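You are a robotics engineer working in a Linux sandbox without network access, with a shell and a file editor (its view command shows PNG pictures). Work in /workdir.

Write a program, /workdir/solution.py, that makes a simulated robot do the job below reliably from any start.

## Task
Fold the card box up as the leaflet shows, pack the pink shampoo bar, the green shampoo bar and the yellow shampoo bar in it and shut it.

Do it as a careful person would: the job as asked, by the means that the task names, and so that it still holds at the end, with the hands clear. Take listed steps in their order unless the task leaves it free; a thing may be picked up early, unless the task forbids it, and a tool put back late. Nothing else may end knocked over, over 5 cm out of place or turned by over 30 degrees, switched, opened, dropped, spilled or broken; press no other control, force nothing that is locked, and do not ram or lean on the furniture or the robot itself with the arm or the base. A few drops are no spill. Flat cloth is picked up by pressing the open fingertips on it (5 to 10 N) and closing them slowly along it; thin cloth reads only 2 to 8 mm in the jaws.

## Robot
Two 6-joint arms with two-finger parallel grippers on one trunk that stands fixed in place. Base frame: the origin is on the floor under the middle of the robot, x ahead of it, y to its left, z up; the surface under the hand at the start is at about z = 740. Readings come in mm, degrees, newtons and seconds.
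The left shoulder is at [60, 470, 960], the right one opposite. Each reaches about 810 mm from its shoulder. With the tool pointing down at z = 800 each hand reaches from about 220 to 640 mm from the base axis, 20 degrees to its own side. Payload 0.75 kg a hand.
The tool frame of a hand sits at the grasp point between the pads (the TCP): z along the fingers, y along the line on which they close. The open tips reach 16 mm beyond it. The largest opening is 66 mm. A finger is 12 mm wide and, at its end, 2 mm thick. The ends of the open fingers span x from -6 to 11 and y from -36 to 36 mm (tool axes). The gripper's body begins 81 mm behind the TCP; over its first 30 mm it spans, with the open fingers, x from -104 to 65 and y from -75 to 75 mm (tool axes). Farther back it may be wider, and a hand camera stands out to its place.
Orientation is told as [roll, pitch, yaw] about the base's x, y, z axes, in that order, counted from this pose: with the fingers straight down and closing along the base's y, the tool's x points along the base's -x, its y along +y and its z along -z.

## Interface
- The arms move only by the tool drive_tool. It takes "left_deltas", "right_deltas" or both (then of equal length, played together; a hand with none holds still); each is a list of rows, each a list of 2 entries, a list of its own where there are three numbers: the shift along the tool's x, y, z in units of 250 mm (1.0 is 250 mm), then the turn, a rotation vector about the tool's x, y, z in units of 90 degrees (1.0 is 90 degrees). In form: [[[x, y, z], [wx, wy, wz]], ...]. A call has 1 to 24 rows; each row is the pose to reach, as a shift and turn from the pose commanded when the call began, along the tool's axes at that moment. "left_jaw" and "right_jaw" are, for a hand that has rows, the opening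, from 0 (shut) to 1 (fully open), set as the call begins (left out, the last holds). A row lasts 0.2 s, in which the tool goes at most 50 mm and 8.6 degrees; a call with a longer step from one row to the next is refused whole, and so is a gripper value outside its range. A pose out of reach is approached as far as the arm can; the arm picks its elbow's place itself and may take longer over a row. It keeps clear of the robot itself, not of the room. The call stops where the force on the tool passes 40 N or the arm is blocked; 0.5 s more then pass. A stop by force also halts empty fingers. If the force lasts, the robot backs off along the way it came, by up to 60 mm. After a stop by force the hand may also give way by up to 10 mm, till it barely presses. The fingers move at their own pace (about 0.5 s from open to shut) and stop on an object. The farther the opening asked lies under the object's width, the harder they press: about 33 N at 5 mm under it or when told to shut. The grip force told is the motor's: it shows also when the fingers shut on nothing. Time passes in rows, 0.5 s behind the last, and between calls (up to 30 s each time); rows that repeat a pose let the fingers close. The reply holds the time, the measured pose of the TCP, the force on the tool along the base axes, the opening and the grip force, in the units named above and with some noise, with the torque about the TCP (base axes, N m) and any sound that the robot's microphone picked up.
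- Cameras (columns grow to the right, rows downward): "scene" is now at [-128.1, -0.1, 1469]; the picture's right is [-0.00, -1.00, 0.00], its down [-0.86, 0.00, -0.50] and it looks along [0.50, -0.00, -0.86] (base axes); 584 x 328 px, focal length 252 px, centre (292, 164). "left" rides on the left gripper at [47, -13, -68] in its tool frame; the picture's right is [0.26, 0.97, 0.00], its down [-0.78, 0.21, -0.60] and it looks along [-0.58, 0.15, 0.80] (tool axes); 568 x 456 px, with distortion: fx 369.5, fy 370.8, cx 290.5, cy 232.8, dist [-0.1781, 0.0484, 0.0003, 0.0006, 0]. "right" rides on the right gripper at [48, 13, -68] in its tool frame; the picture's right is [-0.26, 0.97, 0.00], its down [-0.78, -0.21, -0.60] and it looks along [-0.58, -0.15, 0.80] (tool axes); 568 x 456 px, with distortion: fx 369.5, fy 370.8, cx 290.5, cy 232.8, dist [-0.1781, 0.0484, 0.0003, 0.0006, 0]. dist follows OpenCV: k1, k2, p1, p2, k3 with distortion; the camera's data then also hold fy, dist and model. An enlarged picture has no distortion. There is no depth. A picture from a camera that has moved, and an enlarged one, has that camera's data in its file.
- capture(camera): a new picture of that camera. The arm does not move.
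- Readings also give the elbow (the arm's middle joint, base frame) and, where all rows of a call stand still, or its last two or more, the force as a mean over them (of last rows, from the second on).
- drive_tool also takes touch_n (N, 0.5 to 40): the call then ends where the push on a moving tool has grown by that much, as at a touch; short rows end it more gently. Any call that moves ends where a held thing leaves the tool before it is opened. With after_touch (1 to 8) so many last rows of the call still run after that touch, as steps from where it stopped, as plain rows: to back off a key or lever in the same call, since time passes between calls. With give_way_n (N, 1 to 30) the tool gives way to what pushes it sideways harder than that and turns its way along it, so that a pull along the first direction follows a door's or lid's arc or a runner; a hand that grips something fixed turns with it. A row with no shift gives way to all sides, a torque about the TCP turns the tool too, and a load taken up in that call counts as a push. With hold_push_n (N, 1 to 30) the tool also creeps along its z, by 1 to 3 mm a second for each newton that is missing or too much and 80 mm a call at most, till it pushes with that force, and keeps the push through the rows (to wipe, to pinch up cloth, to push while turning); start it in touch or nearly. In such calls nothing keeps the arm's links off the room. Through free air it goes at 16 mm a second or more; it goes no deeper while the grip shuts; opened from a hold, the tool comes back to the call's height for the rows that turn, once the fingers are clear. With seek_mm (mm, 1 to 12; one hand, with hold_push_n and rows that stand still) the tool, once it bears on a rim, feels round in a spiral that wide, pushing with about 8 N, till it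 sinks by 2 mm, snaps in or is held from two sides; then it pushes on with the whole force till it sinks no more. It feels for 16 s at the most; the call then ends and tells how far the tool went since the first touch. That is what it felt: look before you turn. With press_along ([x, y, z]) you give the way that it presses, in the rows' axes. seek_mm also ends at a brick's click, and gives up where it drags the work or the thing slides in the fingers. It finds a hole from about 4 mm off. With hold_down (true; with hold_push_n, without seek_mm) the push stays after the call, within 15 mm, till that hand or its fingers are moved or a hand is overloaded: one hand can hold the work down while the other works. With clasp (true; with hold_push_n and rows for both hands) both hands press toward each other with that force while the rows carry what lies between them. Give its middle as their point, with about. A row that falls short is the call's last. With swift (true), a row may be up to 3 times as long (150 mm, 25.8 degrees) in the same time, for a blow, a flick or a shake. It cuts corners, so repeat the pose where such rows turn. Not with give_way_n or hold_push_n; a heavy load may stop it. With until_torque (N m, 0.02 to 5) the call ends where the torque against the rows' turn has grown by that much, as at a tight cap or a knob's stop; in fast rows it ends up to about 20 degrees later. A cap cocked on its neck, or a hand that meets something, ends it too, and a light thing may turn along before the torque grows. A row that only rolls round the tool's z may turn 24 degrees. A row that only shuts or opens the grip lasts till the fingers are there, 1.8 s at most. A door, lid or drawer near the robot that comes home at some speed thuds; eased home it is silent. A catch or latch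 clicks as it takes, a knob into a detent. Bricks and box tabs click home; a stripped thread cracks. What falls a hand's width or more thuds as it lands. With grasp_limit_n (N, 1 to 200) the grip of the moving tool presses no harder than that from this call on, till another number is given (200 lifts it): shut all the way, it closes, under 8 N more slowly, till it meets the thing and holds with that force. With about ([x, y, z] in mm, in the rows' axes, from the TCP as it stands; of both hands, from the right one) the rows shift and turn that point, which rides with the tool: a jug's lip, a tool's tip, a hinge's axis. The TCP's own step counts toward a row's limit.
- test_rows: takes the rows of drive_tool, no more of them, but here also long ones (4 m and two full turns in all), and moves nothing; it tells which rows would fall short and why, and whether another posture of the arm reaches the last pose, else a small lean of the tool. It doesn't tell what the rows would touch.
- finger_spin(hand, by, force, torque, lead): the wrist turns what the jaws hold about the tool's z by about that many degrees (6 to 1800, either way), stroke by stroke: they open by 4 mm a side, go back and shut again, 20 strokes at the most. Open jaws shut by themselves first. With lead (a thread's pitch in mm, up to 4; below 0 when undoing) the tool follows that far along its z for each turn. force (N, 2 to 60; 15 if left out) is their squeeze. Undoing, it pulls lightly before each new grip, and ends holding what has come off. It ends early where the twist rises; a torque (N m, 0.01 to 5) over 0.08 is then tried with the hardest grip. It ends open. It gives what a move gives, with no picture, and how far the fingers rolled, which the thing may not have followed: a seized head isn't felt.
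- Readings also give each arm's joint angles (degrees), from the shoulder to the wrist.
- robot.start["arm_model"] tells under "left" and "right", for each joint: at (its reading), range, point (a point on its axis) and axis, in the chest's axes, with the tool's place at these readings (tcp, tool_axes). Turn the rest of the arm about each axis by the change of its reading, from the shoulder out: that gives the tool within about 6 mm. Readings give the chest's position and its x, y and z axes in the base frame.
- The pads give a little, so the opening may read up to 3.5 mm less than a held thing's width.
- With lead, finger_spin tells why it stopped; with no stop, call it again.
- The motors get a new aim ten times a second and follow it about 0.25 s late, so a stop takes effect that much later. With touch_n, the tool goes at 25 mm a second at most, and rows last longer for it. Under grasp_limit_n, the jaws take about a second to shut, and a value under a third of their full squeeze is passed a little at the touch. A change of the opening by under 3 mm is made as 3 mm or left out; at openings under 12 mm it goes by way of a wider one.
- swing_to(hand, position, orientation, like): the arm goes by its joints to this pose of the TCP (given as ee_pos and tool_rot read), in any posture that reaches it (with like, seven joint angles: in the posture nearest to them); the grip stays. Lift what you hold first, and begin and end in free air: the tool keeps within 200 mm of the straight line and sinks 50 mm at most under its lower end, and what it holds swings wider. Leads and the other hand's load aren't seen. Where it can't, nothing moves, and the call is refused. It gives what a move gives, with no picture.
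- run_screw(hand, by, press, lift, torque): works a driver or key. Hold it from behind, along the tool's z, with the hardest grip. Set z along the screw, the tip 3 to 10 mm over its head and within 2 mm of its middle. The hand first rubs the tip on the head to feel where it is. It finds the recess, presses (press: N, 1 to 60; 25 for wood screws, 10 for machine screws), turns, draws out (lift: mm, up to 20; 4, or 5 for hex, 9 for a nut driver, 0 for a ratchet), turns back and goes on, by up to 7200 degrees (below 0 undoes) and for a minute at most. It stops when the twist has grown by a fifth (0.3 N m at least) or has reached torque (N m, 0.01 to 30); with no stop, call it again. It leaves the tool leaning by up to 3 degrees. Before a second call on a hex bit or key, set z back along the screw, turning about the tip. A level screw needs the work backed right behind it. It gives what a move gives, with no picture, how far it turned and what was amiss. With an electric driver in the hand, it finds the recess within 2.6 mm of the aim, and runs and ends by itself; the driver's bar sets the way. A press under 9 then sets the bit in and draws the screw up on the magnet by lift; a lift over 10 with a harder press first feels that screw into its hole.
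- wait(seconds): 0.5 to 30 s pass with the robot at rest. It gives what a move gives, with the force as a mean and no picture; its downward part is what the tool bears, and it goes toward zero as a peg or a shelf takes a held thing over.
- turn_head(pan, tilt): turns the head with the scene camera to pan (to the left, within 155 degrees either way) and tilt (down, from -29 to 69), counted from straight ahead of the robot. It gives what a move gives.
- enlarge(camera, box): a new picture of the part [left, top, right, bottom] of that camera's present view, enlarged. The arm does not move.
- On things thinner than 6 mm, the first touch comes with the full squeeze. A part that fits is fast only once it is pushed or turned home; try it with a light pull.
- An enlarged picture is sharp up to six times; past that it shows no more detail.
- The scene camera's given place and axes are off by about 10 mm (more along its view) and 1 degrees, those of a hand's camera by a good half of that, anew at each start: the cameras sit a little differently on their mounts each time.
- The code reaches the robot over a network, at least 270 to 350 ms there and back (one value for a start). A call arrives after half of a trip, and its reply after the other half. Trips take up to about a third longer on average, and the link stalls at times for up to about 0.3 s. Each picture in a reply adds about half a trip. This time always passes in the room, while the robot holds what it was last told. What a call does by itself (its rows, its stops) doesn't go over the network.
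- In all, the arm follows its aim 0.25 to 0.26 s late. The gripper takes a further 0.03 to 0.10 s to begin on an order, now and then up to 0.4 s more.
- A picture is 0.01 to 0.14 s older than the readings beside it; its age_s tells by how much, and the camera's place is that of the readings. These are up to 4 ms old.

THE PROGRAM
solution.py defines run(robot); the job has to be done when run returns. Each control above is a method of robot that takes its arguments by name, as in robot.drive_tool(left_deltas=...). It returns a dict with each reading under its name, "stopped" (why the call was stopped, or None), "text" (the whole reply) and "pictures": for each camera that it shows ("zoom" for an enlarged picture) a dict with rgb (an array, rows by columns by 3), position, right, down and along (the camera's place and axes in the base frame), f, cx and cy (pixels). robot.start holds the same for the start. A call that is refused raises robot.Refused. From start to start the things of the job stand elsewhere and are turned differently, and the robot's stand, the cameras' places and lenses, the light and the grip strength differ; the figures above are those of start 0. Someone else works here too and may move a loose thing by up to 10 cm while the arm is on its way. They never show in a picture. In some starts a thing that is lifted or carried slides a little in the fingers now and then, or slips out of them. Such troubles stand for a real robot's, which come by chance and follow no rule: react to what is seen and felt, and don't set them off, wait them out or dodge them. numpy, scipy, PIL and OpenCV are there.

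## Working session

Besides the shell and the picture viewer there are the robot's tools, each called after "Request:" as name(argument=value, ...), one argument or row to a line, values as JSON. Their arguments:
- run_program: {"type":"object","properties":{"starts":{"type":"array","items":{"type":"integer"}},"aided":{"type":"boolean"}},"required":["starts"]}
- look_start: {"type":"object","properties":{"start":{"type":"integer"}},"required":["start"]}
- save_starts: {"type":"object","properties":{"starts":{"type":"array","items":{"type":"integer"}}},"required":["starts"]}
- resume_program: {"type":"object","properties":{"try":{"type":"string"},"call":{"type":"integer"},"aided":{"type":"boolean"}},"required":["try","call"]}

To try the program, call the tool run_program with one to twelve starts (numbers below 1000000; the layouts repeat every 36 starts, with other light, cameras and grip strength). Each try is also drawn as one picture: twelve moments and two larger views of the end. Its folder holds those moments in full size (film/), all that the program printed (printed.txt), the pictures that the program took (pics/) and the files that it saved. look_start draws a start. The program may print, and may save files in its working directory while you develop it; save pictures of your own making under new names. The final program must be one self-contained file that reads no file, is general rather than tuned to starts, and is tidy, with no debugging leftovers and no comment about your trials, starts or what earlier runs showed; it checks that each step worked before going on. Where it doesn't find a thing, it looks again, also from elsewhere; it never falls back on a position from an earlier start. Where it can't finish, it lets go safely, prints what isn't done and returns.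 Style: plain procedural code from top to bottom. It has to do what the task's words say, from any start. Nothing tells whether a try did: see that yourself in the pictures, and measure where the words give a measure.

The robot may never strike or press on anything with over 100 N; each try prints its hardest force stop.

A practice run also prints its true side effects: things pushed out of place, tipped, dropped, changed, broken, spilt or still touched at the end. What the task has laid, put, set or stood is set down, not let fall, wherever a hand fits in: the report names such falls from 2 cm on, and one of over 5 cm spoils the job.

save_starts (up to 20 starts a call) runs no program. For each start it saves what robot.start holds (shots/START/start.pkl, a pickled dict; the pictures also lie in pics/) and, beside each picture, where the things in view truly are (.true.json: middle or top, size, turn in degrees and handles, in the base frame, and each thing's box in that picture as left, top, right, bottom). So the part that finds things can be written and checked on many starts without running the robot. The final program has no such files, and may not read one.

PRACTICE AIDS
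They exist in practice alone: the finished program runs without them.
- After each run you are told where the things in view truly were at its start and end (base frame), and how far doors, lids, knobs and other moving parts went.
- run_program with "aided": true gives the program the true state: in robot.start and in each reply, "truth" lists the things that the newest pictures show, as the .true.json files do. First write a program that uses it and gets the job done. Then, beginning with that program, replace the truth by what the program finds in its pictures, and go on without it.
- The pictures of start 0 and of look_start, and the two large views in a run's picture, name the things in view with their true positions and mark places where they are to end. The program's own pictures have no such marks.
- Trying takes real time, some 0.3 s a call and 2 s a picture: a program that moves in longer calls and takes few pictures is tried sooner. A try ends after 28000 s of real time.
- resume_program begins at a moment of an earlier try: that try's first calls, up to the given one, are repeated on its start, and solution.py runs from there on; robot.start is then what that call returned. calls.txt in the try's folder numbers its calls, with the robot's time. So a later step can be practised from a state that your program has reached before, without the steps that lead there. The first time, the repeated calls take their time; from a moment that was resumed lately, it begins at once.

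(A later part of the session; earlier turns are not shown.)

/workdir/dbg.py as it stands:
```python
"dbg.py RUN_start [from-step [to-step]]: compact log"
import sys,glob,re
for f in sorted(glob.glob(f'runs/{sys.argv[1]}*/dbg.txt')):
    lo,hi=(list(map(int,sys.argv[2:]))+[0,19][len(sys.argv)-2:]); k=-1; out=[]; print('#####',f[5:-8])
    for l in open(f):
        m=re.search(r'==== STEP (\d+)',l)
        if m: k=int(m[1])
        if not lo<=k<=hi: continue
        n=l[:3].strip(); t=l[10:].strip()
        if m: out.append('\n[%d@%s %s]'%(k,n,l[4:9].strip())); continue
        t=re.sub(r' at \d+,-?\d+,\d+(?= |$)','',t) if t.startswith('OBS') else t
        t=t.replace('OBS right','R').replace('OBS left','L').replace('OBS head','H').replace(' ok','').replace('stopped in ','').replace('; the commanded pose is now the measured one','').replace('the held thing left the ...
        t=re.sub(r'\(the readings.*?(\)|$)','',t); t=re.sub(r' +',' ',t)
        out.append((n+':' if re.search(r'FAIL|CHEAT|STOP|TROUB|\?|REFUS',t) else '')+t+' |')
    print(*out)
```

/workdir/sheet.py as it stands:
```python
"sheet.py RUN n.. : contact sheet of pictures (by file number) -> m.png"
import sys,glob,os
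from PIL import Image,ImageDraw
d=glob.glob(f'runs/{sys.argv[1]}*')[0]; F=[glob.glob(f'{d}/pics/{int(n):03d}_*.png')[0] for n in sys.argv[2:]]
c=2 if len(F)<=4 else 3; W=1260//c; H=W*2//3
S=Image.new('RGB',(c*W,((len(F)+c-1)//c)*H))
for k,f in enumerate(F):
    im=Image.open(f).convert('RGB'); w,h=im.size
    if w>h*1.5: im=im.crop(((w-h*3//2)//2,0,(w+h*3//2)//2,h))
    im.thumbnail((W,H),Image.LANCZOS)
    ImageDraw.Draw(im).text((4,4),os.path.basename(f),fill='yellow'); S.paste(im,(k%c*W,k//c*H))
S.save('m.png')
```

View /workdir/m.png

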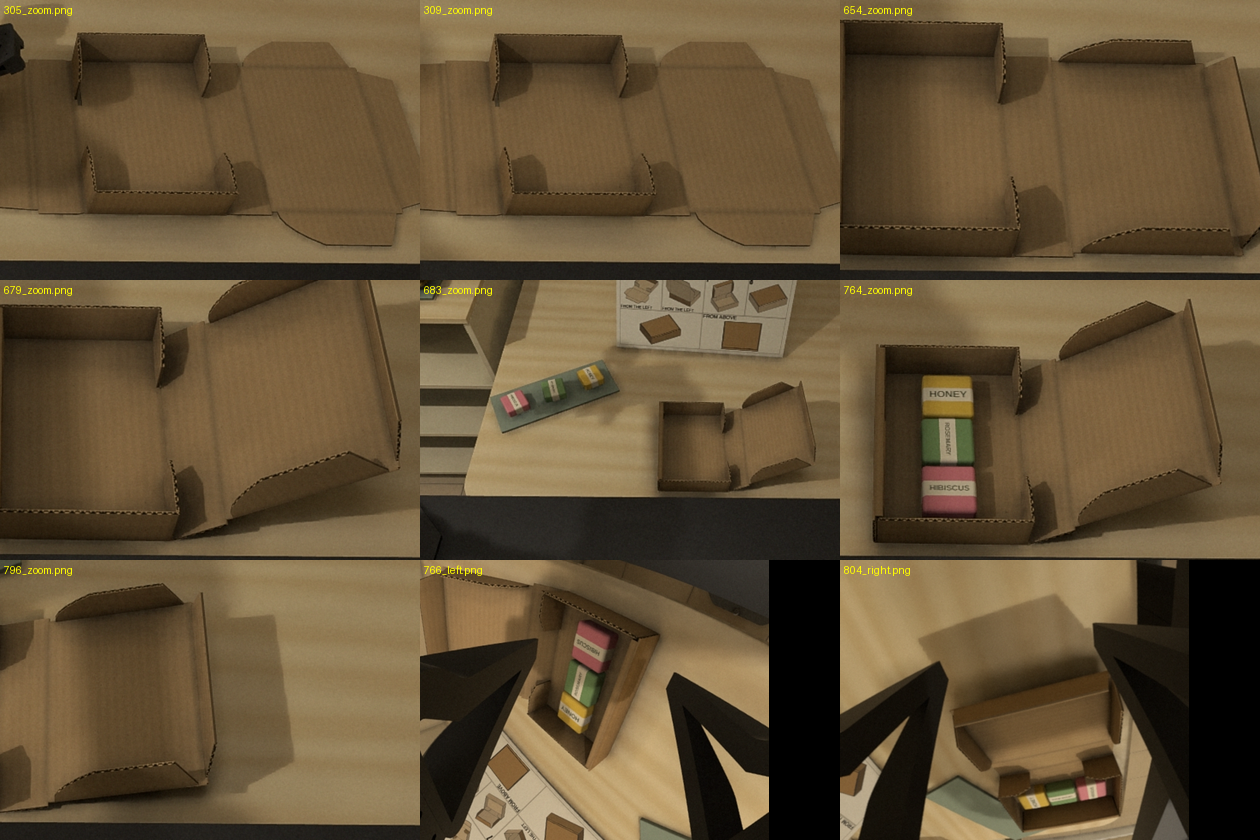

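```bash
cd /workdir; python3 sheet.py 109_start223 325 367 382 394 406 414 429 433 824
```

```text
(no output)
```

View /workdir/m.png

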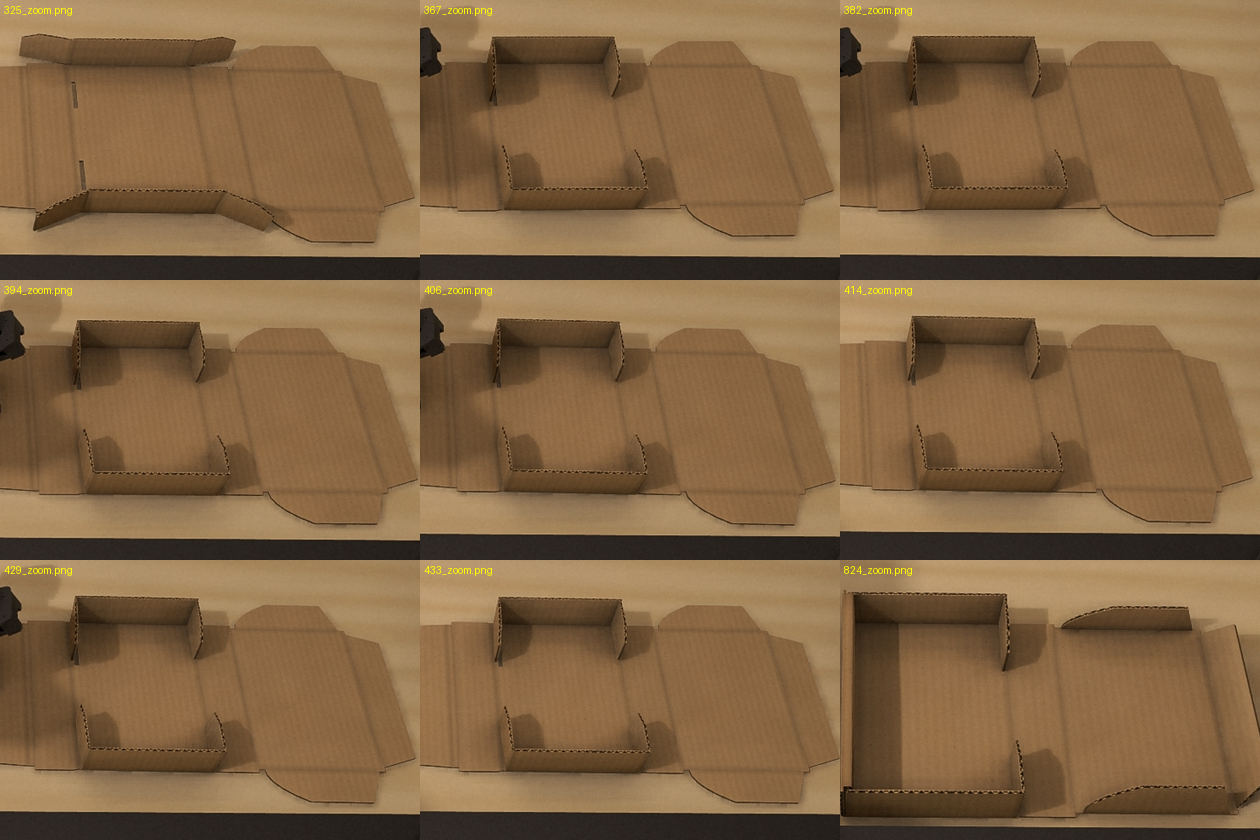

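```bash
cd /workdir; python3 build.py dev tries=4
```

```text
2132 lines
```

Request:
run_program(
  starts=[223,226,227,228],
  aided=true,
)

```text
start 223: the program ran to its end; ended at 2072 s after 956 calls; force stops 0; side effects: none; picture: runs/110_start223/film.png
truly, at the start (base frame, mm): card box middle [339.0, -207.0, 741.0], turned 160.0 degrees; shampoo bar middle [560.0, 63.0, 759.0], turned 5.0 degrees; card box inside top [338.0, -208.0, 743.0], turned 160.0 degrees; shampoo bar middle [561.0, 153.0, 759.0], turned -9.0 degrees; shampoo bar middle [562.0, 243.0, 759.0], turned 2.0 degrees; card box front wall middle [371.0, -118.0, 741.0], turned to -0.0 degrees (shut 90.0, open 0.0); card box wall top middle [380.0, -94.0, 741.0], turned to -0.0 degrees (shut 90.0, open 0.0); card box right front ear middle [261.0, -75.0, 741.0], turned to -0.0 degrees (shut 90.0, open 0.0); card box inner wall middle [389.0, -70.0, 741.0], turned to -0.0 degrees (shut 90.0, open 0.0); card box right side middle [227.0, -165.0, 741.0], turned to 0.0 degrees (shut 90.0, open 0.0); card box left front ear middle [484.0, -157.0, 741.0], turned to -0.0 degrees (shut 90.0, open 0.0); card box back wall middle [306.0, -295.0, 741.0], turned to -0.0 degrees (shut 90.0, open 0.0); card box left side middle [451.0, -248.0, 741.0], turned to 0.0 degrees (shut 90.0, open 0.0); card box left back ear middle [418.0, -336.0, 741.0], turned to 0.0 degrees (shut 90.0, open 0.0); drying board middle [561.0, 153.0, 744.0], turned -1.0 degrees; card box lid middle [275.0, -379.0, 741.0], turned to -0.0 degrees (shut 90.0, open 0.0)
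truly, at the end (base frame, mm): card box middle [327.0, -14.0, 741.0], turned -178.0 degrees; card box inside top [327.0, -16.0, 743.0], turned -178.0 degrees
truly, parts that move: card box front wall turns from 90 (shut) to 0 (open) degrees: -0 at the start, -3.1 to 90.8 on the way, 89.4 at the end; card box wall top turns from 90 (shut) to 0 (open) degrees: -0 at the start, -0.2 to 118.6 on the way, 94.2 at the end; card box right front ear turns from 90 (shut) to 0 (open) degrees: -0 at the start, -46.9 to 155.7 on the way, 89.6 at the end; card box inner wall turns from 90 (shut) to 0 (open) degrees: -0 at the start, -1.4 to 109.3 on the way, 84.9 at the end; card box right side turns from 90 (shut) to 0 (open) degrees: 0 at the start, 0 to 152.8 on the way, 89.8 at the end; card box left front ear turns from 90 (shut) to 0 (open) degrees: -0 at the start, -20.2 to 155.3 on the way, 89.6 at the end; card box back wall turns from 90 (shut) to 0 (open) degrees: -0 at the start, -0.7 to 90.8 on the way, 87.4 at the end; card box left side turns from 90 (shut) to 0 (open) degrees: 0 at the start, 0 to 145.3 on the way, 91.4 at the end
Trying to raise the back wall: the back wall did not rise.
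Trying to shut the lid: the lid does not stay shut.
Trying to shut the lid: the lid does not stay shut.
gave up (dev)

start 226: the program ran to its end; ended at 1686 s after 768 calls; force stops 0; side effects: none; picture: runs/110_start226/film.png
truly, at the start (base frame, mm): card box middle [337.0, -142.0, 741.0], turned -168.0 degrees; shampoo bar middle [442.0, 337.0, 759.0], turned -148.0 degrees; card box inside top [337.0, -143.0, 743.0], turned -168.0 degrees; shampoo bar middle [482.0, 256.0, 759.0], turned -162.0 degrees; shampoo bar middle [522.0, 175.0, 759.0], turned -151.0 degrees; drying board middle [482.0, 256.0, 744.0], turned -154.0 degrees; card box front wall middle [318.0, -49.0, 741.0], turned to -0.0 degrees (shut 90.0, open 0.0); card box wall top middle [313.0, -24.0, 741.0], turned to -0.0 degrees (shut 90.0, open 0.0); card box inner wall middle [308.0, 1.0, 741.0], turned to 0.0 degrees (shut 90.0, open 0.0); card box right front ear middle [201.0, -71.0, 741.0], turned to -0.0 degrees (shut 90.0, open 0.0); card box right side middle [220.0, -166.0, 741.0], turned to 0.0 degrees (shut 90.0, open 0.0); card box left front ear middle [434.0, -23.0, 741.0], turned to -0.0 degrees (shut 90.0, open 0.0); card box left side middle [454.0, -118.0, 741.0], turned to 0.0 degrees (shut 90.0, open 0.0); card box back wall middle [356.0, -234.0, 741.0], turned to -0.0 degrees (shut 90.0, open 0.0); card box right back ear middle [239.0, -258.0, 741.0], turned to 0.0 degrees (shut 90.0, open 0.0); card box left back ear middle [472.0, -209.0, 741.0], turned to 0.0 degrees (shut 90.0, open 0.0)
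truly, at the end (base frame, mm): card box middle [331.0, -54.0, 741.0], turned -179.0 degrees; shampoo bar middle [280.0, -52.0, 754.0], turned -89.0 degrees; card box inside top [332.0, -55.0, 743.0], turned -179.0 degrees; shampoo bar middle [333.0, -52.0, 754.0], turned -179.0 degrees; shampoo bar middle [387.0, -50.0, 754.0], turned -89.0 degrees; drying board middle [482.0, 256.0, 744.0], turned -154.0 degrees; card box back wall middle [332.0, -126.0, 764.0], turned to 87.2 degrees (shut 90.0, open 0.0); card box right back ear middle [261.0, -123.0, 764.0], turned to 89.4 degrees (shut 90.0, open 0.0)
truly, parts that move: card box front wall turns from 90 (shut) to 0 (open) degrees: -0 at the start, -0.5 to 90.8 on the way, 89.4 at the end; card box wall top turns from 90 (shut) to 0 (open) degrees: -0 at the start, -0.2 to 117.9 on the way, 93.6 at the end; card box inner wall turns from 90 (shut) to 0 (open) degrees: 0 at the start, -1.4 to 108.5 on the way, 85.5 at the end; card box right front ear turns from 90 (shut) to 0 (open) degrees: -0 at the start, -34.3 to 155.7 on the way, 89.6 at the end; card box right side turns from 90 (shut) to 0 (open) degrees: 0 at the start, 0 to 149.7 on the way, 89.8 at the end; card box left front ear turns from 90 (shut) to 0 (open) degrees: -0 at the start, -19.7 to 156.2 on the way, 89.6 at the end; card box left side turns from 90 (shut) to 0 (open) degrees: 0 at the start, 0 to 144.8 on the way, 89.2 at the end; card box back wall turns from 90 (shut) to 0 (open) degrees: -0 at the start, -0.6 to 90.6 on the way, 87.2 at the end
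Carrying the yellow bar: it has slipped.
The box is folded, packed and shut.

start 227: the program ran to its end; ended at 1933 s after 869 calls; force stops 0; side effects: none; picture: runs/110_start227/film.png
truly, at the start (base frame, mm): card box middle [411.0, -40.0, 741.0], turned -161.0 degrees; shampoo bar middle [530.0, 286.0, 759.0], turned 121.0 degrees; card box inside top [412.0, -41.0, 743.0], turned -161.0 degrees; shampoo bar middle [448.0, 248.0, 759.0], turned 107.0 degrees; shampoo bar middle [366.0, 210.0, 759.0], turned 118.0 degrees; card box right side middle [299.0, -78.0, 741.0], turned to 0.0 degrees (shut 90.0, open 0.0); card box right front ear middle [267.0, 13.0, 741.0], turned to -0.0 degrees (shut 90.0, open 0.0); card box right back ear middle [329.0, -167.0, 741.0], turned to 0.0 degrees (shut 90.0, open 0.0); card box front wall middle [380.0, 49.0, 741.0], turned to -0.0 degrees (shut 90.0, open 0.0); drying board middle [448.0, 248.0, 744.0], turned 115.0 degrees; card box wall top middle [372.0, 74.0, 741.0], turned to -0.0 degrees (shut 90.0, open 0.0); card box back wall middle [442.0, -129.0, 741.0], turned to -0.0 degrees (shut 90.0, open 0.0); card box inner wall middle [364.0, 98.0, 741.0], turned to 0.0 degrees (shut 90.0, open 0.0); card box right lid wing middle [369.0, -251.0, 741.0], turned to 0.0 degrees (shut 90.0, open 0.0); card box lid middle [471.0, -213.0, 741.0], turned to 0.0 degrees (shut 90.0, open 0.0); card box left side middle [524.0, -1.0, 741.0], turned to 0.0 degrees (shut 90.0, open 0.0)
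truly, at the end (base frame, mm): card box middle [335.0, -57.0, 741.0], turned -180.0 degrees; shampoo bar middle [385.0, -58.0, 754.0], turned 89.0 degrees; card box inside top [335.0, -59.0, 743.0], turned -180.0 degrees; shampoo bar middle [335.0, -58.0, 754.0], turned 89.0 degrees; shampoo bar middle [284.0, -57.0, 754.0], turned 179.0 degrees; drying board middle [448.0, 248.0, 744.0], turned 115.0 degrees; card box back wall middle [335.0, -130.0, 764.0], turned to 87.5 degrees (shut 90.0, open 0.0); card box right back ear middle [264.0, -125.0, 764.0], turned to 90.7 degrees (shut 90.0, open 0.0); card box left back ear middle [406.0, -125.0, 764.0], turned to 90.7 degrees (shut 90.0, open 0.0)
truly, parts that move: card box right side turns from 90 (shut) to 0 (open) degrees: 0 at the start, 0 to 149.7 on the way, 89.2 at the end; card box right front ear turns from 90 (shut) to 0 (open) degrees: -0 at the start, -34.7 to 155.9 on the way, 89.6 at the end; card box right back ear turns from 90 (shut) to 0 (open) degrees: 0 at the start, -35.3 to 161.1 on the way, 90.7 at the end; card box front wall turns from 90 (shut) to 0 (open) degrees: -0 at the start, -2.7 to 90.8 on the way, 89.4 at the end; card box wall top turns from 90 (shut) to 0 (open) degrees: -0 at the start, -0.2 to 120.1 on the way, 91.6 at the end; card box back wall turns from 90 (shut) to 0 (open) degrees: -0 at the start, -0.6 to 90.6 on the way, 87.5 at the end; card box inner wall turns from 90 (shut) to 0 (open) degrees: 0 at the start, -1.3 to 108 on the way, 87.5 at the end; card box right lid wing turns from 90 (shut) to 0 (open) degrees: 0 at the start, 0 to 159.8 on the way, 93.7 at the end
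The box is folded, packed and shut.

start 228: the program ran to its end; ended at 2200 s after 1005 calls; force stops 0; side effects: none; picture: runs/110_start228/film.png
truly, at the start (base frame, mm): card box middle [361.0, -182.0, 741.0], turned -24.0 degrees; shampoo bar middle [525.0, 230.0, 759.0], turned 106.0 degrees; card box inside top [361.0, -180.0, 743.0], turned -24.0 degrees; shampoo bar middle [436.0, 215.0, 759.0], turned 92.0 degrees; shampoo bar middle [347.0, 200.0, 759.0], turned 103.0 degrees; card box back wall middle [399.0, -96.0, 741.0], turned to -0.0 degrees (shut 90.0, open 0.0); card box front wall middle [323.0, -268.0, 741.0], turned to -0.0 degrees (shut 90.0, open 0.0); card box right side middle [470.0, -230.0, 741.0], turned to 0.0 degrees (shut 90.0, open 0.0); card box wall top middle [312.0, -292.0, 741.0], turned to -0.0 degrees (shut 90.0, open 0.0); card box left side middle [252.0, -134.0, 741.0], turned to 0.0 degrees (shut 90.0, open 0.0); card box right back ear middle [507.0, -144.0, 741.0], turned to 0.0 degrees (shut 90.0, open 0.0); card box right front ear middle [430.0, -318.0, 741.0], turned to -0.0 degrees (shut 90.0, open 0.0); card box inner wall middle [302.0, -315.0, 741.0], turned to 0.0 degrees (shut 90.0, open 0.0); card box left back ear middle [290.0, -48.0, 741.0], turned to 0.0 degrees (shut 90.0, open 0.0); card box left front ear middle [213.0, -222.0, 741.0], turned to -0.0 degrees (shut 90.0, open 0.0); card box lid middle [435.0, -14.0, 741.0], turned to 0.0 degrees (shut 90.0, open 0.0)
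truly, at the end (base frame, mm): card box middle [340.0, -54.0, 741.0], turned -179.0 degrees; shampoo bar middle [390.0, -50.0, 754.0], turned 91.0 degrees; card box inside top [340.0, -56.0, 743.0], turned -179.0 degrees; shampoo bar middle [340.0, -54.0, 754.0], turned 92.0 degrees; shampoo bar middle [289.0, -53.0, 754.0], turned -179.0 degrees; drying board middle [436.0, 215.0, 744.0], turned 100.0 degrees; card box back wall middle [341.0, -127.0, 764.0], turned to 87.4 degrees (shut 90.0, open 0.0); card box right back ear middle [270.0, -123.0, 764.0], turned to 90.2 degrees (shut 90.0, open 0.0); card box left back ear middle [412.0, -121.0, 764.0], turned to 90.2 degrees (shut 90.0, open 0.0)
truly, parts that move: card box back wall turns from 90 (shut) to 0 (open) degrees: -0 at the start, -0.7 to 91.5 on the way, 87.4 at the end; card box front wall turns from 90 (shut) to 0 (open) degrees: -0 at the start, -1 to 90.7 on the way, 89.3 at the end; card box right side turns from 90 (shut) to 0 (open) degrees: 0 at the start, 0 to 148.2 on the way, 89.8 at the end; card box wall top turns from 90 (shut) to 0 (open) degrees: -0 at the start, -0.2 to 119.6 on the way, 87.8 at the end; card box left side turns from 90 (shut) to 0 (open) degrees: 0 at the start, 0 to 145.7 on the way, 89 at the end; card box right back ear turns from 90 (shut) to 0 (open) degrees: 0 at the start, -28.3 to 161.8 on the way, 90.2 at the end; card box right front ear turns from 90 (shut) to 0 (open) degrees: -0 at the start, -27.8 to 155.8 on the way, 89.6 at the end; card box inner wall turns from 90 (shut) to 0 (open) degrees: 0 at the start, -1.3 to 109 on the way, 91.2 at the end
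The box is folded, packed and shut.
```

```bash
cd /workdir; export OMP_NUM_THREADS=1 OPENBLAS_NUM_THREADS=1; python3 dbg.py 110_start223 1 3 | cut -c1-170; python3 dbg.py 110_start223 9 9 | cut -c1-170; python3 dbg.py 110_start223 11 11 | cut -c1-170
```

```text
##### 110_start223

[1@61 118s] H -1 -1 0.0 | H -2 -1 -0.0 s- 14/18 | 90:H -1 -0 -0.1 s- 66/42? | R 1 0 -0.3 s- 38/42 | 99:STOP row 2 (right hand): left | H -1 -0 0.4 s- 93/85 f- -6/-7 b- -9
[2@116 247s] H -1 -0 0.4 s- 93/85 | > carry 170 [ 390. -220. 740.] | H -3 -1 -0.2 s- 93/86 | H -2 -1 -0.0 s+ 8/8 s- 93/85 | H -2 -1 0.9 s+ 31/34 s- 93/85 | H -3 -1 1.0 s+
[3@277 586s] H -3 -0 -0.0 s+ 83/91 b+ -1/-24 s- 93/85 | > carry 180 [ 370. -220. 740.] | H -6 -1 0.3 s+ 83/91 b+ -1/-24 s- 93/86 | ('back ear', -1) 161 | ('front ear', -1
##### 110_start223

[9@695 1549s] H -3 3 1.4 P 87/60 w+ 91/96 w- 100/95 | > carry 180 [330. -60. 740.] | H -2 3 0.0 P 87/59 w+ 91/96 w- 100/95 | > pin_front 15 | L -3 1 0.0 P 87/59 s+ 83/89 
[9@739 1655s] H -4 6 0.4 P 61/47 w+ 91/96 w- 100/95 | > pin_front 15 | L -3 4 0.4 s+ 83/89 w+ 91/96 f+ 85/90 | 764:H 6 5 0.4 B 52/38? L -1/-1? P 53/62? w+ 91/96 w- 100/95
##### 110_start223

[11@847 1854s] H 0 13 0.3 B 53/38 P 50/62 w+ 91/96 w- 100/95 | > pin_front 0 | 850:L FAIL 0 13 0.3 T 82/88 I 97/91 B 53/38 P 50/62 s+ 83/89 w+ 91/96 f+ 85/90 | BAR head p
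[11@885 1930s] BAR head pink | BAR head green | BAR head yellow | 887:H 1 5 0.2 B 48/nan? L 66/nan? P 69/nan? | 889:R FAIL 1 5 0.2 T 82/95 I 97/84 B 48/87? L 66/95? P 69/
[11@924 2010s] BAR head pink | BAR head green | BAR head yellow | H 1 6 -0.2 B 48/nan L 67/nan P 67/nan | > pin_front 0 | 928:L FAIL 1 6 -0.2 T 82/95 I 97/84 B 48/87 L 67
```

```bash
cd /workdir; export OMP_NUM_THREADS=1 OPENBLAS_NUM_THREADS=1; cat v1.py; cat vt.py; head -30 runs/110_start223/dbg.txt | cut -c1-150; grep -n "OBS" runs/110_start223/dbg.txt | sed -n 14,40p | cut -c1-150
```

```text
"v1.py RUN:n ..: repeat observations (true angles for the sure creases) and draw the fits"
from vt import *
ims=[]; lab=[]
for a in sys.argv[1:]:
    r,n=a.split(':'); run=os.path.basename(glob.glob(f'runs/{r}*')[0]); e=[e for e in runlog(run) if e['kind']=='pic' and e['n']==int(n)][0]
    if 'card box' in e['T']:
        st=e['state']['box']; ang=true_state(e)[2]
        st['angle'].update({n:ang[n] for n in NAMES[1:] if TN[n] in e['fresh'] and not any(n in o for o in st['unsure'])})
    q,ok,fits=reobserve(run,e); f=fits[-1]
    ims.append(draw(q,f) if f else q['rgb']); lab.append('%s %s q%.2f'%(a,ok,f.quality if f else 0))
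sheet(ims,3,labels=lab)
"dev helpers: load the source parts into one namespace, load pictures, draw fits"
import json,pickle,glob,sys,time,os,re
import numpy as np
from PIL import Image
_src=''.join(open(f).read() for f in sorted(glob.glob('/workdir/src/[0-9]_*.py')))
exec(compile(_src,'src','exec'),globals())
warnings.simplefilter('ignore'); np.set_printoptions(precision=1,suppress=True,linewidth=200)
def load(f):
    p=json.load(open(f.replace('.png','.json'))); p={k:(np.array(v) if isinstance(v,list) else v) for k,v in p.items()}
    p['rgb']=np.array(Image.open(f).convert('RGB')); return p
def draw(p,fit=None,eye=None,angle=None,k=1):
    im=cv2.resize(p['rgb'],None,fx=k,fy=k,interpolation=cv2.INTER_CUBIC); im=np.uint8(np.clip(im*(190/np.percentile(im,97)),0,255))
    m=fit.marks if fit else visible_marks(p,eye,angle,MARKS.kind>=0)
    for i,q in enumerate(m.pixel):
        c=(0,0,255) if not fit else (0,255,0) if m.index[i] in fit.matched else (255,0,0) if m.index[i] in fit.shown else (0,120,255)
        cv2.circle(im,(int((q[0]+.5)*k*16-8),int((q[1]+.5)*k*16-8)),16,c,-1,cv2.LINE_AA,4)
    return im
def sheet(ims,cols=3,out='/workdir/m.png',labels=None):
    h=max(i.shape[0] for i in ims); w=max(i.shape[1] for i in ims); W=np.zeros((h*((len(ims)+cols-1)//cols),w*cols,3),np.uint8)
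    for k,i in enumerate(ims):
        i=np.ascontiguousarray(i)
        if labels: cv2.putText(i,str(labels[k]),(4,14),0,.5,(0,255,255),1,cv2.LINE_AA)
        W[h*(k//cols):h*(k//cols)+i.shape[0],w*(k%cols):w*(k%cols)+i.shape[1]]=i
    Image.fromarray(W).save(out)
TN={'front':'front wall','top':'wall top','inner':'inner wall','back':'back wall','lid':'lid','flap':'lid flap'}
for s,n in ((1,'right'),(-1,'left')):
    TN.update({('side',s):n+' side',('wing',s):n+' lid wing',('front ear',s):n+' front ear',('back ear',s):n+' back ear'})
import copy
def runlog(run):
    L=pickle.load(open(f'/workdir/runs/{run}/log.pkl','rb')); F=sorted((f for f in glob.glob(f'/workdir/runs/{run}/pics/*.png') if '/000_' not in f),key=lambda f:int(os.path.basename(f).split('_')[0]))
    P=[e for e in L if e['kind']=='pic']
    for e,f in zip(P[::-1],F[::-1]): e['file']=f; assert e['cam'] in f
    return L
def restore(st):
    vars(box).update(copy.deepcopy(st['box'])); rig.scene_pose=st['scene_pose']
    for h in HANDS: vars(arms[h]).update(copy.deepcopy(st['arms'][h]))
def picof(run,e):
    global call
    rig.reading=e['reading']; p=load(e['file'])
    if e['cam'] in HANDS:
        call=lambda *a,**k:{'pictures':{e['cam']:p}}; return hand_picture(e['cam'])
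    return prepare(p,[(rig.scene_pose,PLATE)])
def true_state(e):
    b=e['T']['card box']; return vec(*b['centre'][:2],TABLE),b['yaw'],{n:(e['T'].get(TN[n],{}).get('now',0) if n!='base' else 0) for n in NAMES}
def reobserve(run,e):
    "repeat an observation; returns picture, ok, last fit"
    global refine
    restore(e['state']); q=picof(run,e); fits=[]; r=refine
    def refine(*a,**k):
        f=r(*a,**k); fits.append(f); return f
    try: ok=observe(q,*e['observe'])
    finally: refine=r
    return q,ok,fits
  0    0s ==== STEP 0 find the box
 60  118s ==== STEP 0 find the bars and make room
 61  118s BAR head pink at 566,56,740 e1.2 off [ 6. -7. -8.] -2 tilt 0
 61  118s BAR head green at 565,143,740 e0.6 off [  4. -10.  -8.] 2 tilt 0
 61  118s BAR head yellow at 565,229,740 e1.9 off [  4. -13.  -8.] 0 tilt 0
 61  118s ==== STEP 1 raise one side
 62  118s OBS head ok -1 -1 0.0 at 339,-207,160
 77  163s OBS head ok -2 -1 -0.0 at 336,-207,160 s- 14/18
 90  193s OBS head ok -1 -0 -0.1 at 335,-207,160 s- 66/42?
 92  198s OBS right ok 1 0 -0.3 at 335,-207,160 s- 38/42
 99  219s    STOP stopped in row 2 (right hand): the held thing left the tool; the commanded pose is now the measured one
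116  247s OBS head ok -1 -0 0.4 at 330,-204,160 s- 93/85 f- -6/-7 b- -9/-7
116  247s ==== STEP 2 raise the other side
117  247s OBS head ok -1 -0 0.4 at 330,-204,160 s- 93/85
117  247s > carry 170 [ 390. -220.  740.]
127  270s OBS head ok -3 -1 -0.2 at 388,-218,170 s- 93/86
143  305s OBS head ok -2 -1 -0.0 at 390,-217,170 s+ 8/8 s- 93/85
156  336s OBS head ok -2 -1 0.9 at 390,-217,169 s+ 31/34 s- 93/85
172  373s OBS head ok -3 -1 1.0 at 390,-216,169 s+ 57/62 f+ -0/nan b+ -1/0 s- 93/85
194  417s OBS head ok -3 -1 -0.1 at 393,-216,170 s+ 81/88 f+ -13/nan b+ -17/-14 s- 93/85
217  462s OBS head ok -3 -0 0.2 at 397,-215,170 s+ 83/90 f+ -19/nan b+ -11/-21? s- 93/85
219  467s OBS right ok -2 0 0.1 at 397,-215,170 s+ 83/90 b+ -12/-21? s- 93/85
221  470s OBS right ok -1 -0 0.1 at 397,-215,170 s+ 83/90 b+ -16/-21? s- 93/85
246  520s OBS head ok -3 -0 0.6 at 401,-214,170 s+ 83/91 f+ -21/nan b+ -14/-24? s- 93/85
248  525s OBS right ok -2 0 0.6 at 401,-214,170 s+ 83/91 b+ -1/-24? s- 93/85
250  528s OBS right ok -1 -0 0.5 at 401,-214,170 s+ 83/91 b+ -17/-24? s- 93/85
274  577s OBS head ok -3 -0 -0.1 at 404,-213,171 s+ 83/91 f+ -22/nan b+ -15/-24? s- 93/85
276  582s OBS right ok -2 0 -0.2 at 404,-213,171 s+ 83/91 b+ -1/-24 s- 93/85
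277  586s ==== STEP 3 fold the ears in
278  586s OBS head ok -3 -0 -0.0 at 404,-213,171 s+ 83/91 b+ -1/-24 s- 93/85
23:221  470s OBS right ok -1 -0 0.1 at 397,-215,170 s+ 83/90 b+ -16/-21? s- 93/85
24:246  520s OBS head ok -3 -0 0.6 at 401,-214,170 s+ 83/91 f+ -21/nan b+ -14/-24? s- 93/85
25:248  525s OBS right ok -2 0 0.6 at 401,-214,170 s+ 83/91 b+ -1/-24? s- 93/85
26:250  528s OBS right ok -1 -0 0.5 at 401,-214,170 s+ 83/91 b+ -17/-24? s- 93/85
27:274  577s OBS head ok -3 -0 -0.1 at 404,-213,171 s+ 83/91 f+ -22/nan b+ -15/-24? s- 93/85
28:276  582s OBS right ok -2 0 -0.2 at 404,-213,171 s+ 83/91 b+ -1/-24 s- 93/85
30:278  586s OBS head ok -3 -0 -0.0 at 404,-213,171 s+ 83/91 b+ -1/-24 s- 93/85
32:287  608s OBS head ok -6 -1 0.3 at 368,-222,180 s+ 83/91 b+ -1/-24 s- 93/86
37:328  722s OBS head ok -5 -7 0.5 at 371,-222,181 s+ 83/88 f+ 85/88 b+ 103/90? s- 93/86 f- 92/88 b- 91/91
38:330  729s OBS right ok -5 -4 1.1 at 371,-222,181 s+ 83/88 b+ 85/90? s- 93/86 f- 92/88
39:332  733s OBS right ok -3 0 -0.2 at 371,-222,181 s+ 83/88 b+ 85/90 s- 93/86 f- 92/88
41:344  760s OBS head ok -5 -5 0.9 at 372,-222,181 s+ 83/89 b+ 105/91? s- 93/86 f- 92/88
42:346  767s OBS right ok -2 0 0.3 at 372,-222,181 s+ 83/89 b+ 89/91 s- 93/86 f- 92/87
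44:351  781s OBS head ok -5 -2 1.2 at 371,-219,181 s+ 83/89 s- 93/86 f- 92/87
45:366  816s OBS head ok -5 -7 1.1 at 370,-221,181 T 25/nan? s+ 83/89 s- 93/86 f- 92/87
46:368  821s OBS right ok -2 -0 0.6 at 370,-221,181 T 0/6? s+ 83/89 s- 93/86 f- 92/87
47:370  824s OBS right ok -4 1 0.6 at 370,-221,181 T 3/6? s+ 83/89 s- 93/86 f- 92/87
48:386  863s OBS head ok -5 -6 1.2 at 369,-223,181 T 26/nan? s+ 83/89 s- 93/86 f- 92/87
49:388  869s OBS right ok -3 -0 0.7 at 369,-223,181 T 6/10? s+ 83/89 s- 93/86 f- 92/87
50:390  871s OBS right ok -4 1 0.6 at 369,-223,181 T 6/10? s+ 83/89 s- 93/86 f- 92/87
51:406  910s OBS head ok -5 -6 1.3 at 369,-226,181 T 27/nan? s+ 83/89 s- 93/86 f- 92/87
52:408  916s OBS right ok -3 -0 0.7 at 369,-226,181 T 11/14? s+ 83/89 s- 93/86 f- 92/87
53:410  918s OBS right ok -3 1 0.6 at 369,-226,181 T 11/14? s+ 83/89 s- 93/86 f- 92/87
54:416  936s OBS left ok -3 1 0.3 at 369,-226,181 s+ 83/89 s- 93/86 f- 92/87
55:427  963s OBS head ok -6 -8 0.2 at 368,-228,182 T 85/nan? s+ 83/89 s- 93/86 f- 92/87
56:429  969s OBS right ok -2 -2 -0.0 at 368,-228,182 T 85/67? s+ 83/89 s- 93/86 f- 92/87
57:431  972s OBS right ok -4 1 -0.2 at 368,-228,182 T 67/67? s+ 83/89 s- 93/86 f- 92/87
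```

```bash
cd /workdir; cat src/2_sight.py
```

```text
# ---------------------------------------------------------------- the box as hinged panels

CARD = 3.


def mirrored(half):
    return [(-u, v) for u, v in half] + half[::-1]


def list_panels():
    """Each panel's parent, a point on its crease, its outward direction and its flat outline."""
    tabbed = [(93, -123.4), (91, -165.1), (70.5, -165.1), (69, -168.2), (37, -168.2), (35.5, -165.1)]
    panels = {
        'base': (None, (0, 0), (0, 0), mirrored([(96.5, 71.5), (96.5, -71.5)])),
        'front': ('base', (0, -71.5), (0, -1), mirrored([(98, -71.5), (98, -116.6)])),
        'top': ('front', (0, -116.6), (0, -1), mirrored([(94, -116.6), (94, -123.4)])),
        'inner': ('top', (0, -123.4), (0, -1), mirrored(tabbed)),
        'back': ('base', (0, 71.5), (0, 1), mirrored([(96.5, 116.6), (96.5, 71.5)])),
        'lid': ('back', (0, 116.6), (0, 1), mirrored([(92.3, 249.6), (92.3, 116.6)])),
        'flap': ('lid', (0, 249.6), (0, 1), mirrored([(75.4, 286.3), (86.5, 249.6)]))}
    wing = [(92.3, 123.5), (101, 124.5), (112, 133.5), (121.5, 146), (128, 164), (128, 229.6), (92.3, 242.6)]
    front_ear = [(99.3, -68.2), (99.3, -126), (129.3, -126), (139.8, -106.5), (139.8, -68.2)]
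    back_ear = [(139.8, 68.2), (139.8, 100), (129.3, 120.6), (99.3, 120.6), (99.3, 68.2)]
    side = [(96.5, -68.2), (141.5, -68.2), (141.5, 68.2), (96.5, 68.2)]
    for s in (1, -1):
        for name, parent, at, out, outline in (
                ('side', 'base', (96.5, 0), (s, 0), side),
                ('wing', 'lid', (92.3, 190), (s, 0), wing),
                ('front ear', ('side', s), (120, -68.2), (0, -1), front_ear),
                ('back ear', ('side', s), (120, 68.2), (0, 1), back_ear)):
            panels[name, s] = (parent, (s * at[0], at[1]), out, [(s * u, v) for u, v in outline[::s]])
    return {name: (parent, vec(*at, CARD / 2), vec(*out, 0), np.array(outline, float))
            for name, (parent, at, out, outline) in panels.items()}


PANELS = list_panels()
NAMES = list(PANELS)
CUT, CREASE, SLOT = range(3)


def list_marks():
    """Points along all cut edges, creases and slots: place, direction, kind and panel."""
    lines = [(vec(38 * s, -64), vec(68 * s, -64), SLOT, 0) for s in (1, -1)]
    for k, (name, (_, _, _, outline)) in enumerate(PANELS.items()):
        for a, b in zip(outline, np.roll(outline, -1, 0)):
            hinges = [other for other, (parent, at, out, _) in PANELS.items() if name in (other, parent)
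                      and parent and max(abs((end - at[:2]) @ out[:2]) for end in (a, b)) < .1]
            if hinges in ([], [name]) and np.linalg.norm(b - a) > 12:
                lines.append((a, b, CREASE if hinges else CUT, k))
    marks = []
    for a, b, kind, k in lines:
        length = np.linalg.norm(b - a)
        for x in np.linspace(4.5, length - 4.5, int(length / 6)):
            marks.append((*(a + unit(b - a) * x), CARD / 2, *unit(b - a), 0, kind, k))
    marks = np.array(marks)
    return SimpleNamespace(at=marks[:, :3], along=marks[:, 3:6], kind=marks[:, 6], panel=marks[:, 7].astype(int))


def draw_blank():
    """A map of the flat blank, one cell to the mm, that holds each panel's number."""
    cells = np.full((600, 600), -1, np.int32)
    for k, (_, _, _, outline) in enumerate(PANELS.values()):
        cv2.fillPoly(cells, [np.int32((outline + 300) * 16)], k, shift=4)
    return cells


MARKS = list_marks()
BLANK = draw_blank()
box = SimpleNamespace(p=np.zeros(3), yaw=0., angle=dict.fromkeys(NAMES, 0.), unsure={})


def on_box(u, v, z):
    return box.p + rot(UP * box.yaw) @ (u, v, z)


def along_box(u, v, z=0):
    return rot(UP * box.yaw) @ (u, v, z)


def folded(angle):
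    """The rotation and shift that take each panel from the flat blank to its place."""
    turns, shifts = [np.eye(3)], [np.zeros(3)]
    for name, (parent, at, out, _) in list(PANELS.items())[1:]:
        k, R = NAMES.index(parent), rot(vec(out[1], -out[0], 0) * angle[name])
        turns.append(turns[k] @ R)
        shifts.append(shifts[k] + turns[k] @ (at - R @ at))
    return np.array(turns), np.array(shifts)


def placed(frames, panel, points):
    return np.einsum('nij,nj->ni', frames[0][panel], points) + frames[1][panel]


def hanging_on(names):
    """These panels and all that hang on them."""
    moved = set(names)
    for name, (parent, *_) in PANELS.items():
        if parent in moved:
            moved.add(name)
    return moved


def borne_by(names):
    """Which marks move with these panels."""
    return np.isin(MARKS.panel, [NAMES.index(name) for name in hanging_on(names)])


def crossings(frames, eye, points, panel):
    """Whether another panel lies before each point as seen from the eye, and whether one lies behind."""
    before, behind = np.zeros(len(points), bool), np.zeros(len(points), bool)
    for k, (R, shift) in enumerate(zip(*frames)):
        start, ray = (eye - shift) @ R, (points - eye) @ R
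        for face in (0, CARD):
            s = (face - start[2]) / np.where(np.abs(ray[:, 2]) < 1e-6, 1e-6, ray[:, 2])
            cell = np.clip(start[:2] + s[:, None] * ray[:, :2] + 300.5, 0, 599).astype(int)
            hit = (BLANK[cell[:, 1], cell[:, 0]] == k) & (panel != k) & (s > 0)
            before |= hit & (s < 1)
            behind |= hit & (s >= 1)
    return before, behind


# ---------------------------------------------------------------- finding the box in a picture

def camera_of(picture):
    """The pose of the camera as it is told."""
    u, _, v = np.linalg.svd(np.column_stack([picture[key] for key in ('right', 'down', 'along')]))
    return vec(*picture['position']), u @ v


def project(picture, camera, points):
    d = (points - camera[0]) @ camera[1]
    depth = np.maximum(d[..., 2], 1)
    x, y = d[..., 0] / depth, d[..., 1] / depth
    r2 = x * x + y * y
    k1, k2, p1, p2, k3 = picture.get('dist', np.zeros(5))
    scale = 1 + r2 * (k1 + r2 * (k2 + r2 * k3))
    x, y = x * scale + 2 * p1 * x * y + p2 * (r2 + 2 * x * x), y * scale + p1 * (r2 + 2 * y * y) + 2 * p2 * x * y
    pixels = np.stack([picture['f'] * x + picture['cx'], picture.get('fy', picture['f']) * y + picture['cy']], -1)
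    return np.where((r2 < 2.5)[..., None], pixels, -1e4)


def sample(image, pixels):
    flat = np.float32(pixels).reshape(len(pixels), -1, 2)
    values = cv2.remap(image, flat[..., 0], flat[..., 1], cv2.INTER_LINEAR, borderValue=(0, 0, 0, 0))
    return values.reshape(*pixels.shape[:-1], -1)


def rays_of(picture, pixels):
    """The directions, in the camera's axes, in which these pixels look."""
    K = np.array([[picture['f'], 0, picture['cx']], [0, picture.get('fy', picture['f']), picture['cy']], [0, 0, 1]])
    flat = cv2.undistortPoints(np.float64(pixels).reshape(-1, 1, 2), K, vec(*picture.get('dist', np.zeros(5))))
    return np.dstack([flat, np.ones(len(flat))[:, None]]).reshape(*np.shape(pixels)[:-1], 3)


def meets(camera, rays, solid):
    """Which rays meet a convex solid, given as rows (a, b, c, d) for a x + b y + c z <= d."""
    solid = np.array(solid, float)
    closing = rays @ (solid[:, :3] @ camera[1]).T + 1e-9
    distance = (solid[:, 3] - solid[:, :3] @ camera[0]) / closing
    return np.where(closing < 0, distance, 0).max(-1).clip(0) < np.where(closing > 0, distance, 1e9).min(-1)


def prepare(picture, solids):
    """Add layers to a picture: lightness, brownness, where the robot does not hide things, and hue
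    relative to the table.  solids are known parts of the robot, each with the camera's pose in its frame."""
    colour = np.log(cv2.GaussianBlur(np.float32(picture['rgb']), (0, 0), .7) + 4)
    light, warm = colour.mean(2), colour[..., 0] - colour[..., 2]
    bright = np.percentile(light, 80)
    grey = cv2.GaussianBlur(warm, (0, 0), 2) < .62 * np.median(warm[light > bright - .3])
    black = np.uint8((light < bright - .75) & grey | (light < bright - 1.45))
    black = cv2.morphologyEx(black, cv2.MORPH_OPEN, np.ones((11, 11)))
    rows, columns = light.shape
    rays = rays_of(picture, np.dstack(np.meshgrid(np.arange(1.5, columns, 4), np.arange(1.5, rows, 4))))
    for camera, solid in solids:
        black |= cv2.resize(np.uint8(meets(camera, rays, solid)), (columns, rows))
    clear = 1 - cv2.dilate(black, np.ones((7, 7)))
    hue = -np.diff(colour, axis=2)
    hue -= np.median(hue[light > np.percentile(light, 65)], axis=0)
    return {**picture, 'layers': np.dstack([light, warm - .3 * light, np.float32(clear)]), 'hue': hue}


def in_box_frame(camera, p, yaw):
    R = rot(UP * yaw)
    return (camera[0] - p) @ R, R.T @ camera[1]


def visible_marks(picture, eye, angle, chosen):
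    """How the chosen marks should look from a camera in the box frame; hidden ones are left out."""
    frames = folded(angle)
    index = np.flatnonzero(chosen)
    panel, kind = MARKS.panel[index], MARKS.kind[index]
    point = placed(frames, panel, MARKS.at[index])
    along, face = np.einsum('nij,nj->ni', frames[0][panel], MARKS.along[index]), frames[0][panel, :, 2]
    out, view = np.cross(along, face), eye[0] - point
    bend = np.abs([angle[NAMES[k]] for k in panel])
    rounded = (kind == CREASE) & (bend > 25)
    aside = np.cross(along, view)
    aside *= (np.sign((aside * out).sum(1)) / np.linalg.norm(aside, axis=1))[:, None]
    out = np.where(rounded[:, None], aside, out)
    edge_shows = (kind == CUT) & ((out * view).sum(1) > 0)
    face_side = np.sign((face * view).sum(1))
    lift = np.where(edge_shows | rounded | (kind == SLOT), 0, face_side * CARD / 2)
    point = point + face * lift[:, None] + out * rounded[:, None] * CARD / 2
    pixel = project(picture, eye, point)
    step, step_out, step_face = (project(picture, eye, point + d) - pixel for d in (along, out, face))
    normal = step[:, ::-1] * (1, -1) / (np.linalg.norm(step, axis=1, keepdims=True) + 1e-9)
    normal *= np.where((step_out * normal).sum(1) < 0, -1, 1)[:, None]
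    scale = (step_out * normal).sum(1)
    edge = (kind == CUT) | rounded
    band = np.where(edge, edge_shows * CARD * np.abs((step_face * normal).sum(1)), 3 * scale)
    hidden, _ = crossings(frames, eye[0], point + np.where(edge[:, None], out, face), panel)
    outlined = edge & (scale > .3) & ~np.logical_or(*crossings(frames, eye[0], point + 4 * out, panel))
    keep = (~hidden & (pixel > 4).all(1) & (pixel < vec(*picture['rgb'].shape[1::-1]) - 5).all(1)
            & (np.linalg.norm(step, axis=1) > .25)
            & np.where(edge, (band > 1) | outlined, (band > 1) & (bend < 12) & (face_side > 0)))
    fields = dict(index=index, panel=panel, edge=edge, point=point, pixel=pixel, step=step, normal=normal, band=band,
                  open=outlined, fluted=edge_shows & (np.abs(MARKS.along[index, 1]) > .6),
                  flat_point=MARKS.at[index] + lift[:, None] * UP)
    return SimpleNamespace(**{name: values[keep] for name, values in fields.items()})


def evidence(picture, marks, reach):
    """How much each mark looks as it should, at each pixel up to reach across it; nan where hidden.
    A cut edge shows as a dark line, as a row of flutes, or as a step from brown to the table's colour."""
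    across = marks.band[:, None] * vec(-.5, -.2, .2, .5) + vec(-1.5, 0, 0, 1.5)
    across = np.arange(-reach, reach + 1)[None, :, None] + across[:, None, :]
    pixels = (marks.pixel[:, None, None, None] + across[..., None, None] * marks.normal[:, None, None, None]
              + np.linspace(-5, 5, 9)[:, None] * marks.step[:, None, None, None])
    samples = sample(picture['layers'], pixels)
    light, brown, clear = np.moveaxis(samples.mean(3), -1, 0)
    ripple = np.abs(np.diff(samples[..., 0], 2, axis=3)).mean(3)
    dark_line = (np.minimum(light[..., 0], light[..., 3]) - light[..., 1:3].mean(-1)) * np.where(
        marks.edge, np.clip(marks.band - .5, 0, 1) / .2, 1 / .06)[:, None]
    flutes = (ripple[..., 1:3].mean(-1) - np.maximum(ripple[..., 0], ripple[..., 3])) / .04
    fluted = (marks.fluted * np.clip(marks.band - 1.2, 0, 1))[:, None]
    colour_step = np.minimum((brown[..., 0] - brown[..., 3]) / .12, 2) * marks.open[:, None]
    value = (1 - fluted) * dark_line + fluted * (np.minimum(flutes, 3) + .3 * dark_line.clip(0, 1)) + colour_step
    return np.where(clear.min(-1) > .99, value, np.nan)


def search(picture, camera, reach, yaws, skip=(), cell=2.):
    """The best place of the box near its last one, by sliding its marks over a view from above."""
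    n, r = int((340 + reach) / cell), int(reach / cell)
    y, x = np.mgrid[-n:n + 1, -n:n + 1] * cell
    pixels = project(picture, camera, box.p + np.dstack([x, y, np.full_like(x, CARD / 2)]))
    light, brown, clear = cv2.split(picture['layers'])
    lines = cv2.morphologyEx(light, cv2.MORPH_BLACKHAT, np.ones((9, 9)))
    lines, brown, clear = cv2.split(sample(cv2.GaussianBlur(np.dstack([lines, brown, clear]), (0, 0), 1.2), pixels))
    clear = cv2.erode(np.float32(clear > .99), np.ones((5, 5)))
    slope = np.dstack(np.gradient(cv2.GaussianBlur(brown, (0, 0), 1))[::-1])
    slope = cv2.GaussianBlur(slope * (clear / (np.linalg.norm(slope, axis=2) + .015))[..., None], (0, 0), 1)
    lines = clear * lines / (lines + .15)
    lines = 2 * (cv2.GaussianBlur(lines, (0, 0), 1) - cv2.GaussianBlur(lines, (0, 0), 5))
    wide = dict(f=1e3, cx=2e3, cy=2e3, rgb=np.empty((4000, 4000, 0)))
    best = (-np.inf,)
    for yaw in yaws:
        eye, R = in_box_frame(camera, box.p, yaw), rot(UP * yaw)
        marks = visible_marks(wide, eye, box.angle, ~borne_by(skip))
        rays = [np.c_[(marks.pixel + d - 2e3) / 1e3, np.ones(len(marks.pixel))] @ (R @ eye[1]).T
                for d in (0, marks.step, marks.normal)]
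        at, ahead, beside = ((R @ eye[0] + ray * (CARD / 2 - eye[0][2]) / np.minimum(ray[:, 2:], -.01))[:, :2]
                             for ray in rays)
        score = np.zeros((2 * r + 1, 2 * r + 1), np.float32)
        for (i, j), step, out, band, is_open in zip(np.int32(at / cell + n + .5), ahead - at, beside - at,
                                                    marks.band * marks.edge, marks.open):
            if r <= min(i, j) and max(i, j) <= 2 * n - r:
                window = np.s_[j - r:j + r + 1, i - r:i + r + 1]
                normal = unit((step[1], -step[0]))
                if is_open:
                    score -= slope[window] @ np.float32(normal * np.sign(normal @ out))
                if band > 1:
                    score += lines[window]
        j, i = np.unravel_index(score.argmax(), score.shape)
        if score[j, i] > best[0]:
            best = (score[j, i], box.p + vec(i - r, j - r, 0) * cell, yaw)
    return best[1:]


def supports(picture, eye, angle, options):
    """How well the picture bears out the edges of each of several sets of angles.  Edges that belong
    to the rest of the box count for nothing."""
    chosen = borne_by(options[0])
    rest = visible_marks(picture, eye, angle, ~chosen)
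    taken = np.zeros(picture['rgb'].shape[:2], np.uint8)
    strokes = rest.pixel[rest.edge, None] + rest.step[rest.edge, None] * vec(-3, 3)[:, None]
    cv2.polylines(taken, list(np.int32(strokes.round())), False, 1, 4)

    def support(shape):
        marks = visible_marks(picture, eye, {**angle, **shape}, chosen)
        if len(marks.index) == 0:
            return 0
        own = marks.edge & (taken[tuple(np.int32(marks.pixel.round()).T[::-1])] == 0)
        return np.nansum((np.clip(evidence(picture, marks, 1).max(1), 0, 1.5) - .4) * own)

    return np.array([support(shape) for shape in options])


def refine(picture, camera, p, yaw, angle, spread, skip=(), reaches=(8, 5, 3, 3)):
    """Fit the model to the picture's edges.  spread tells how far the box (x, y, yaw), the camera
    (shift, turn) and each crease may be from the values given."""
    free = np.flatnonzero(spread)
    x = np.zeros(len(spread))

    def state(x):
        moved = (camera[0] + x[3:6], rot(x[6:9]) @ camera[1])
        bent = {name: angle[name] + d for name, d in zip(NAMES, x[9:])}
        return in_box_frame(moved, p + vec(x[0], x[1], 0), yaw + x[2]), bent

    def across(x, marks):
        eye, bent = state(x)
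        return (project(picture, eye, placed(folded(bent), marks.panel, marks.flat_point)) * marks.normal).sum(1)

    for reach in reaches:
        marks = visible_marks(picture, *state(x), ~borne_by(skip))
        if len(marks.index) < 15:
            return None
        value = evidence(picture, marks, reach)
        shown = ~np.isnan(value[:, reach - 1:reach + 2]).any(1)
        value = np.pad(value, ((0, 0), (1, 1)), constant_values=np.nan)
        peak = np.nan_to_num(value[:, 1:-1], nan=-9).argmax(1) + 1
        low, top, high = (value[np.arange(len(peak)), peak + d] for d in (-1, 0, 1))
        found = (top > .35) & (low + high < 2 * top)
        shift = np.where(found, peak - 1 - reach + (low - high) / (2 * (low + high) - 4 * top - 1e-9), 0)
        error = -shift
        here = across(x, marks)
        J = np.array([across(x + .05 * np.eye(len(x))[k], marks) - here for k in free]).T / .05
        for _ in range(6):
            weight = found * np.where(marks.edge, 1, .5) / (1 + (error * 4 / reach) ** 2)
            information = J.T @ (J * weight[:, None]) + np.diag(spread[free] ** -2.)
            change = -np.linalg.solve(information, J.T @ (weight * error) + x[free] / spread[free] ** 2)
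            x[free] += change
            error = error + J @ change
    doubt = np.zeros(len(x))
    doubt[free] = np.sqrt(np.diag(np.linalg.inv(information)))
    cut = shown & marks.edge
    matched = cut & found & (np.abs(error) < 1.5)
    return SimpleNamespace(p=p + vec(x[0], x[1], 0), yaw=yaw + x[2], angle=state(x)[1], eye=state(x)[0],
                           doubt=doubt, information=information, marks=marks, error=error,
                           shown=marks.index[cut], matched=marks.index[matched],
                           quality=matched.sum() / (cut.sum() + 8))
```

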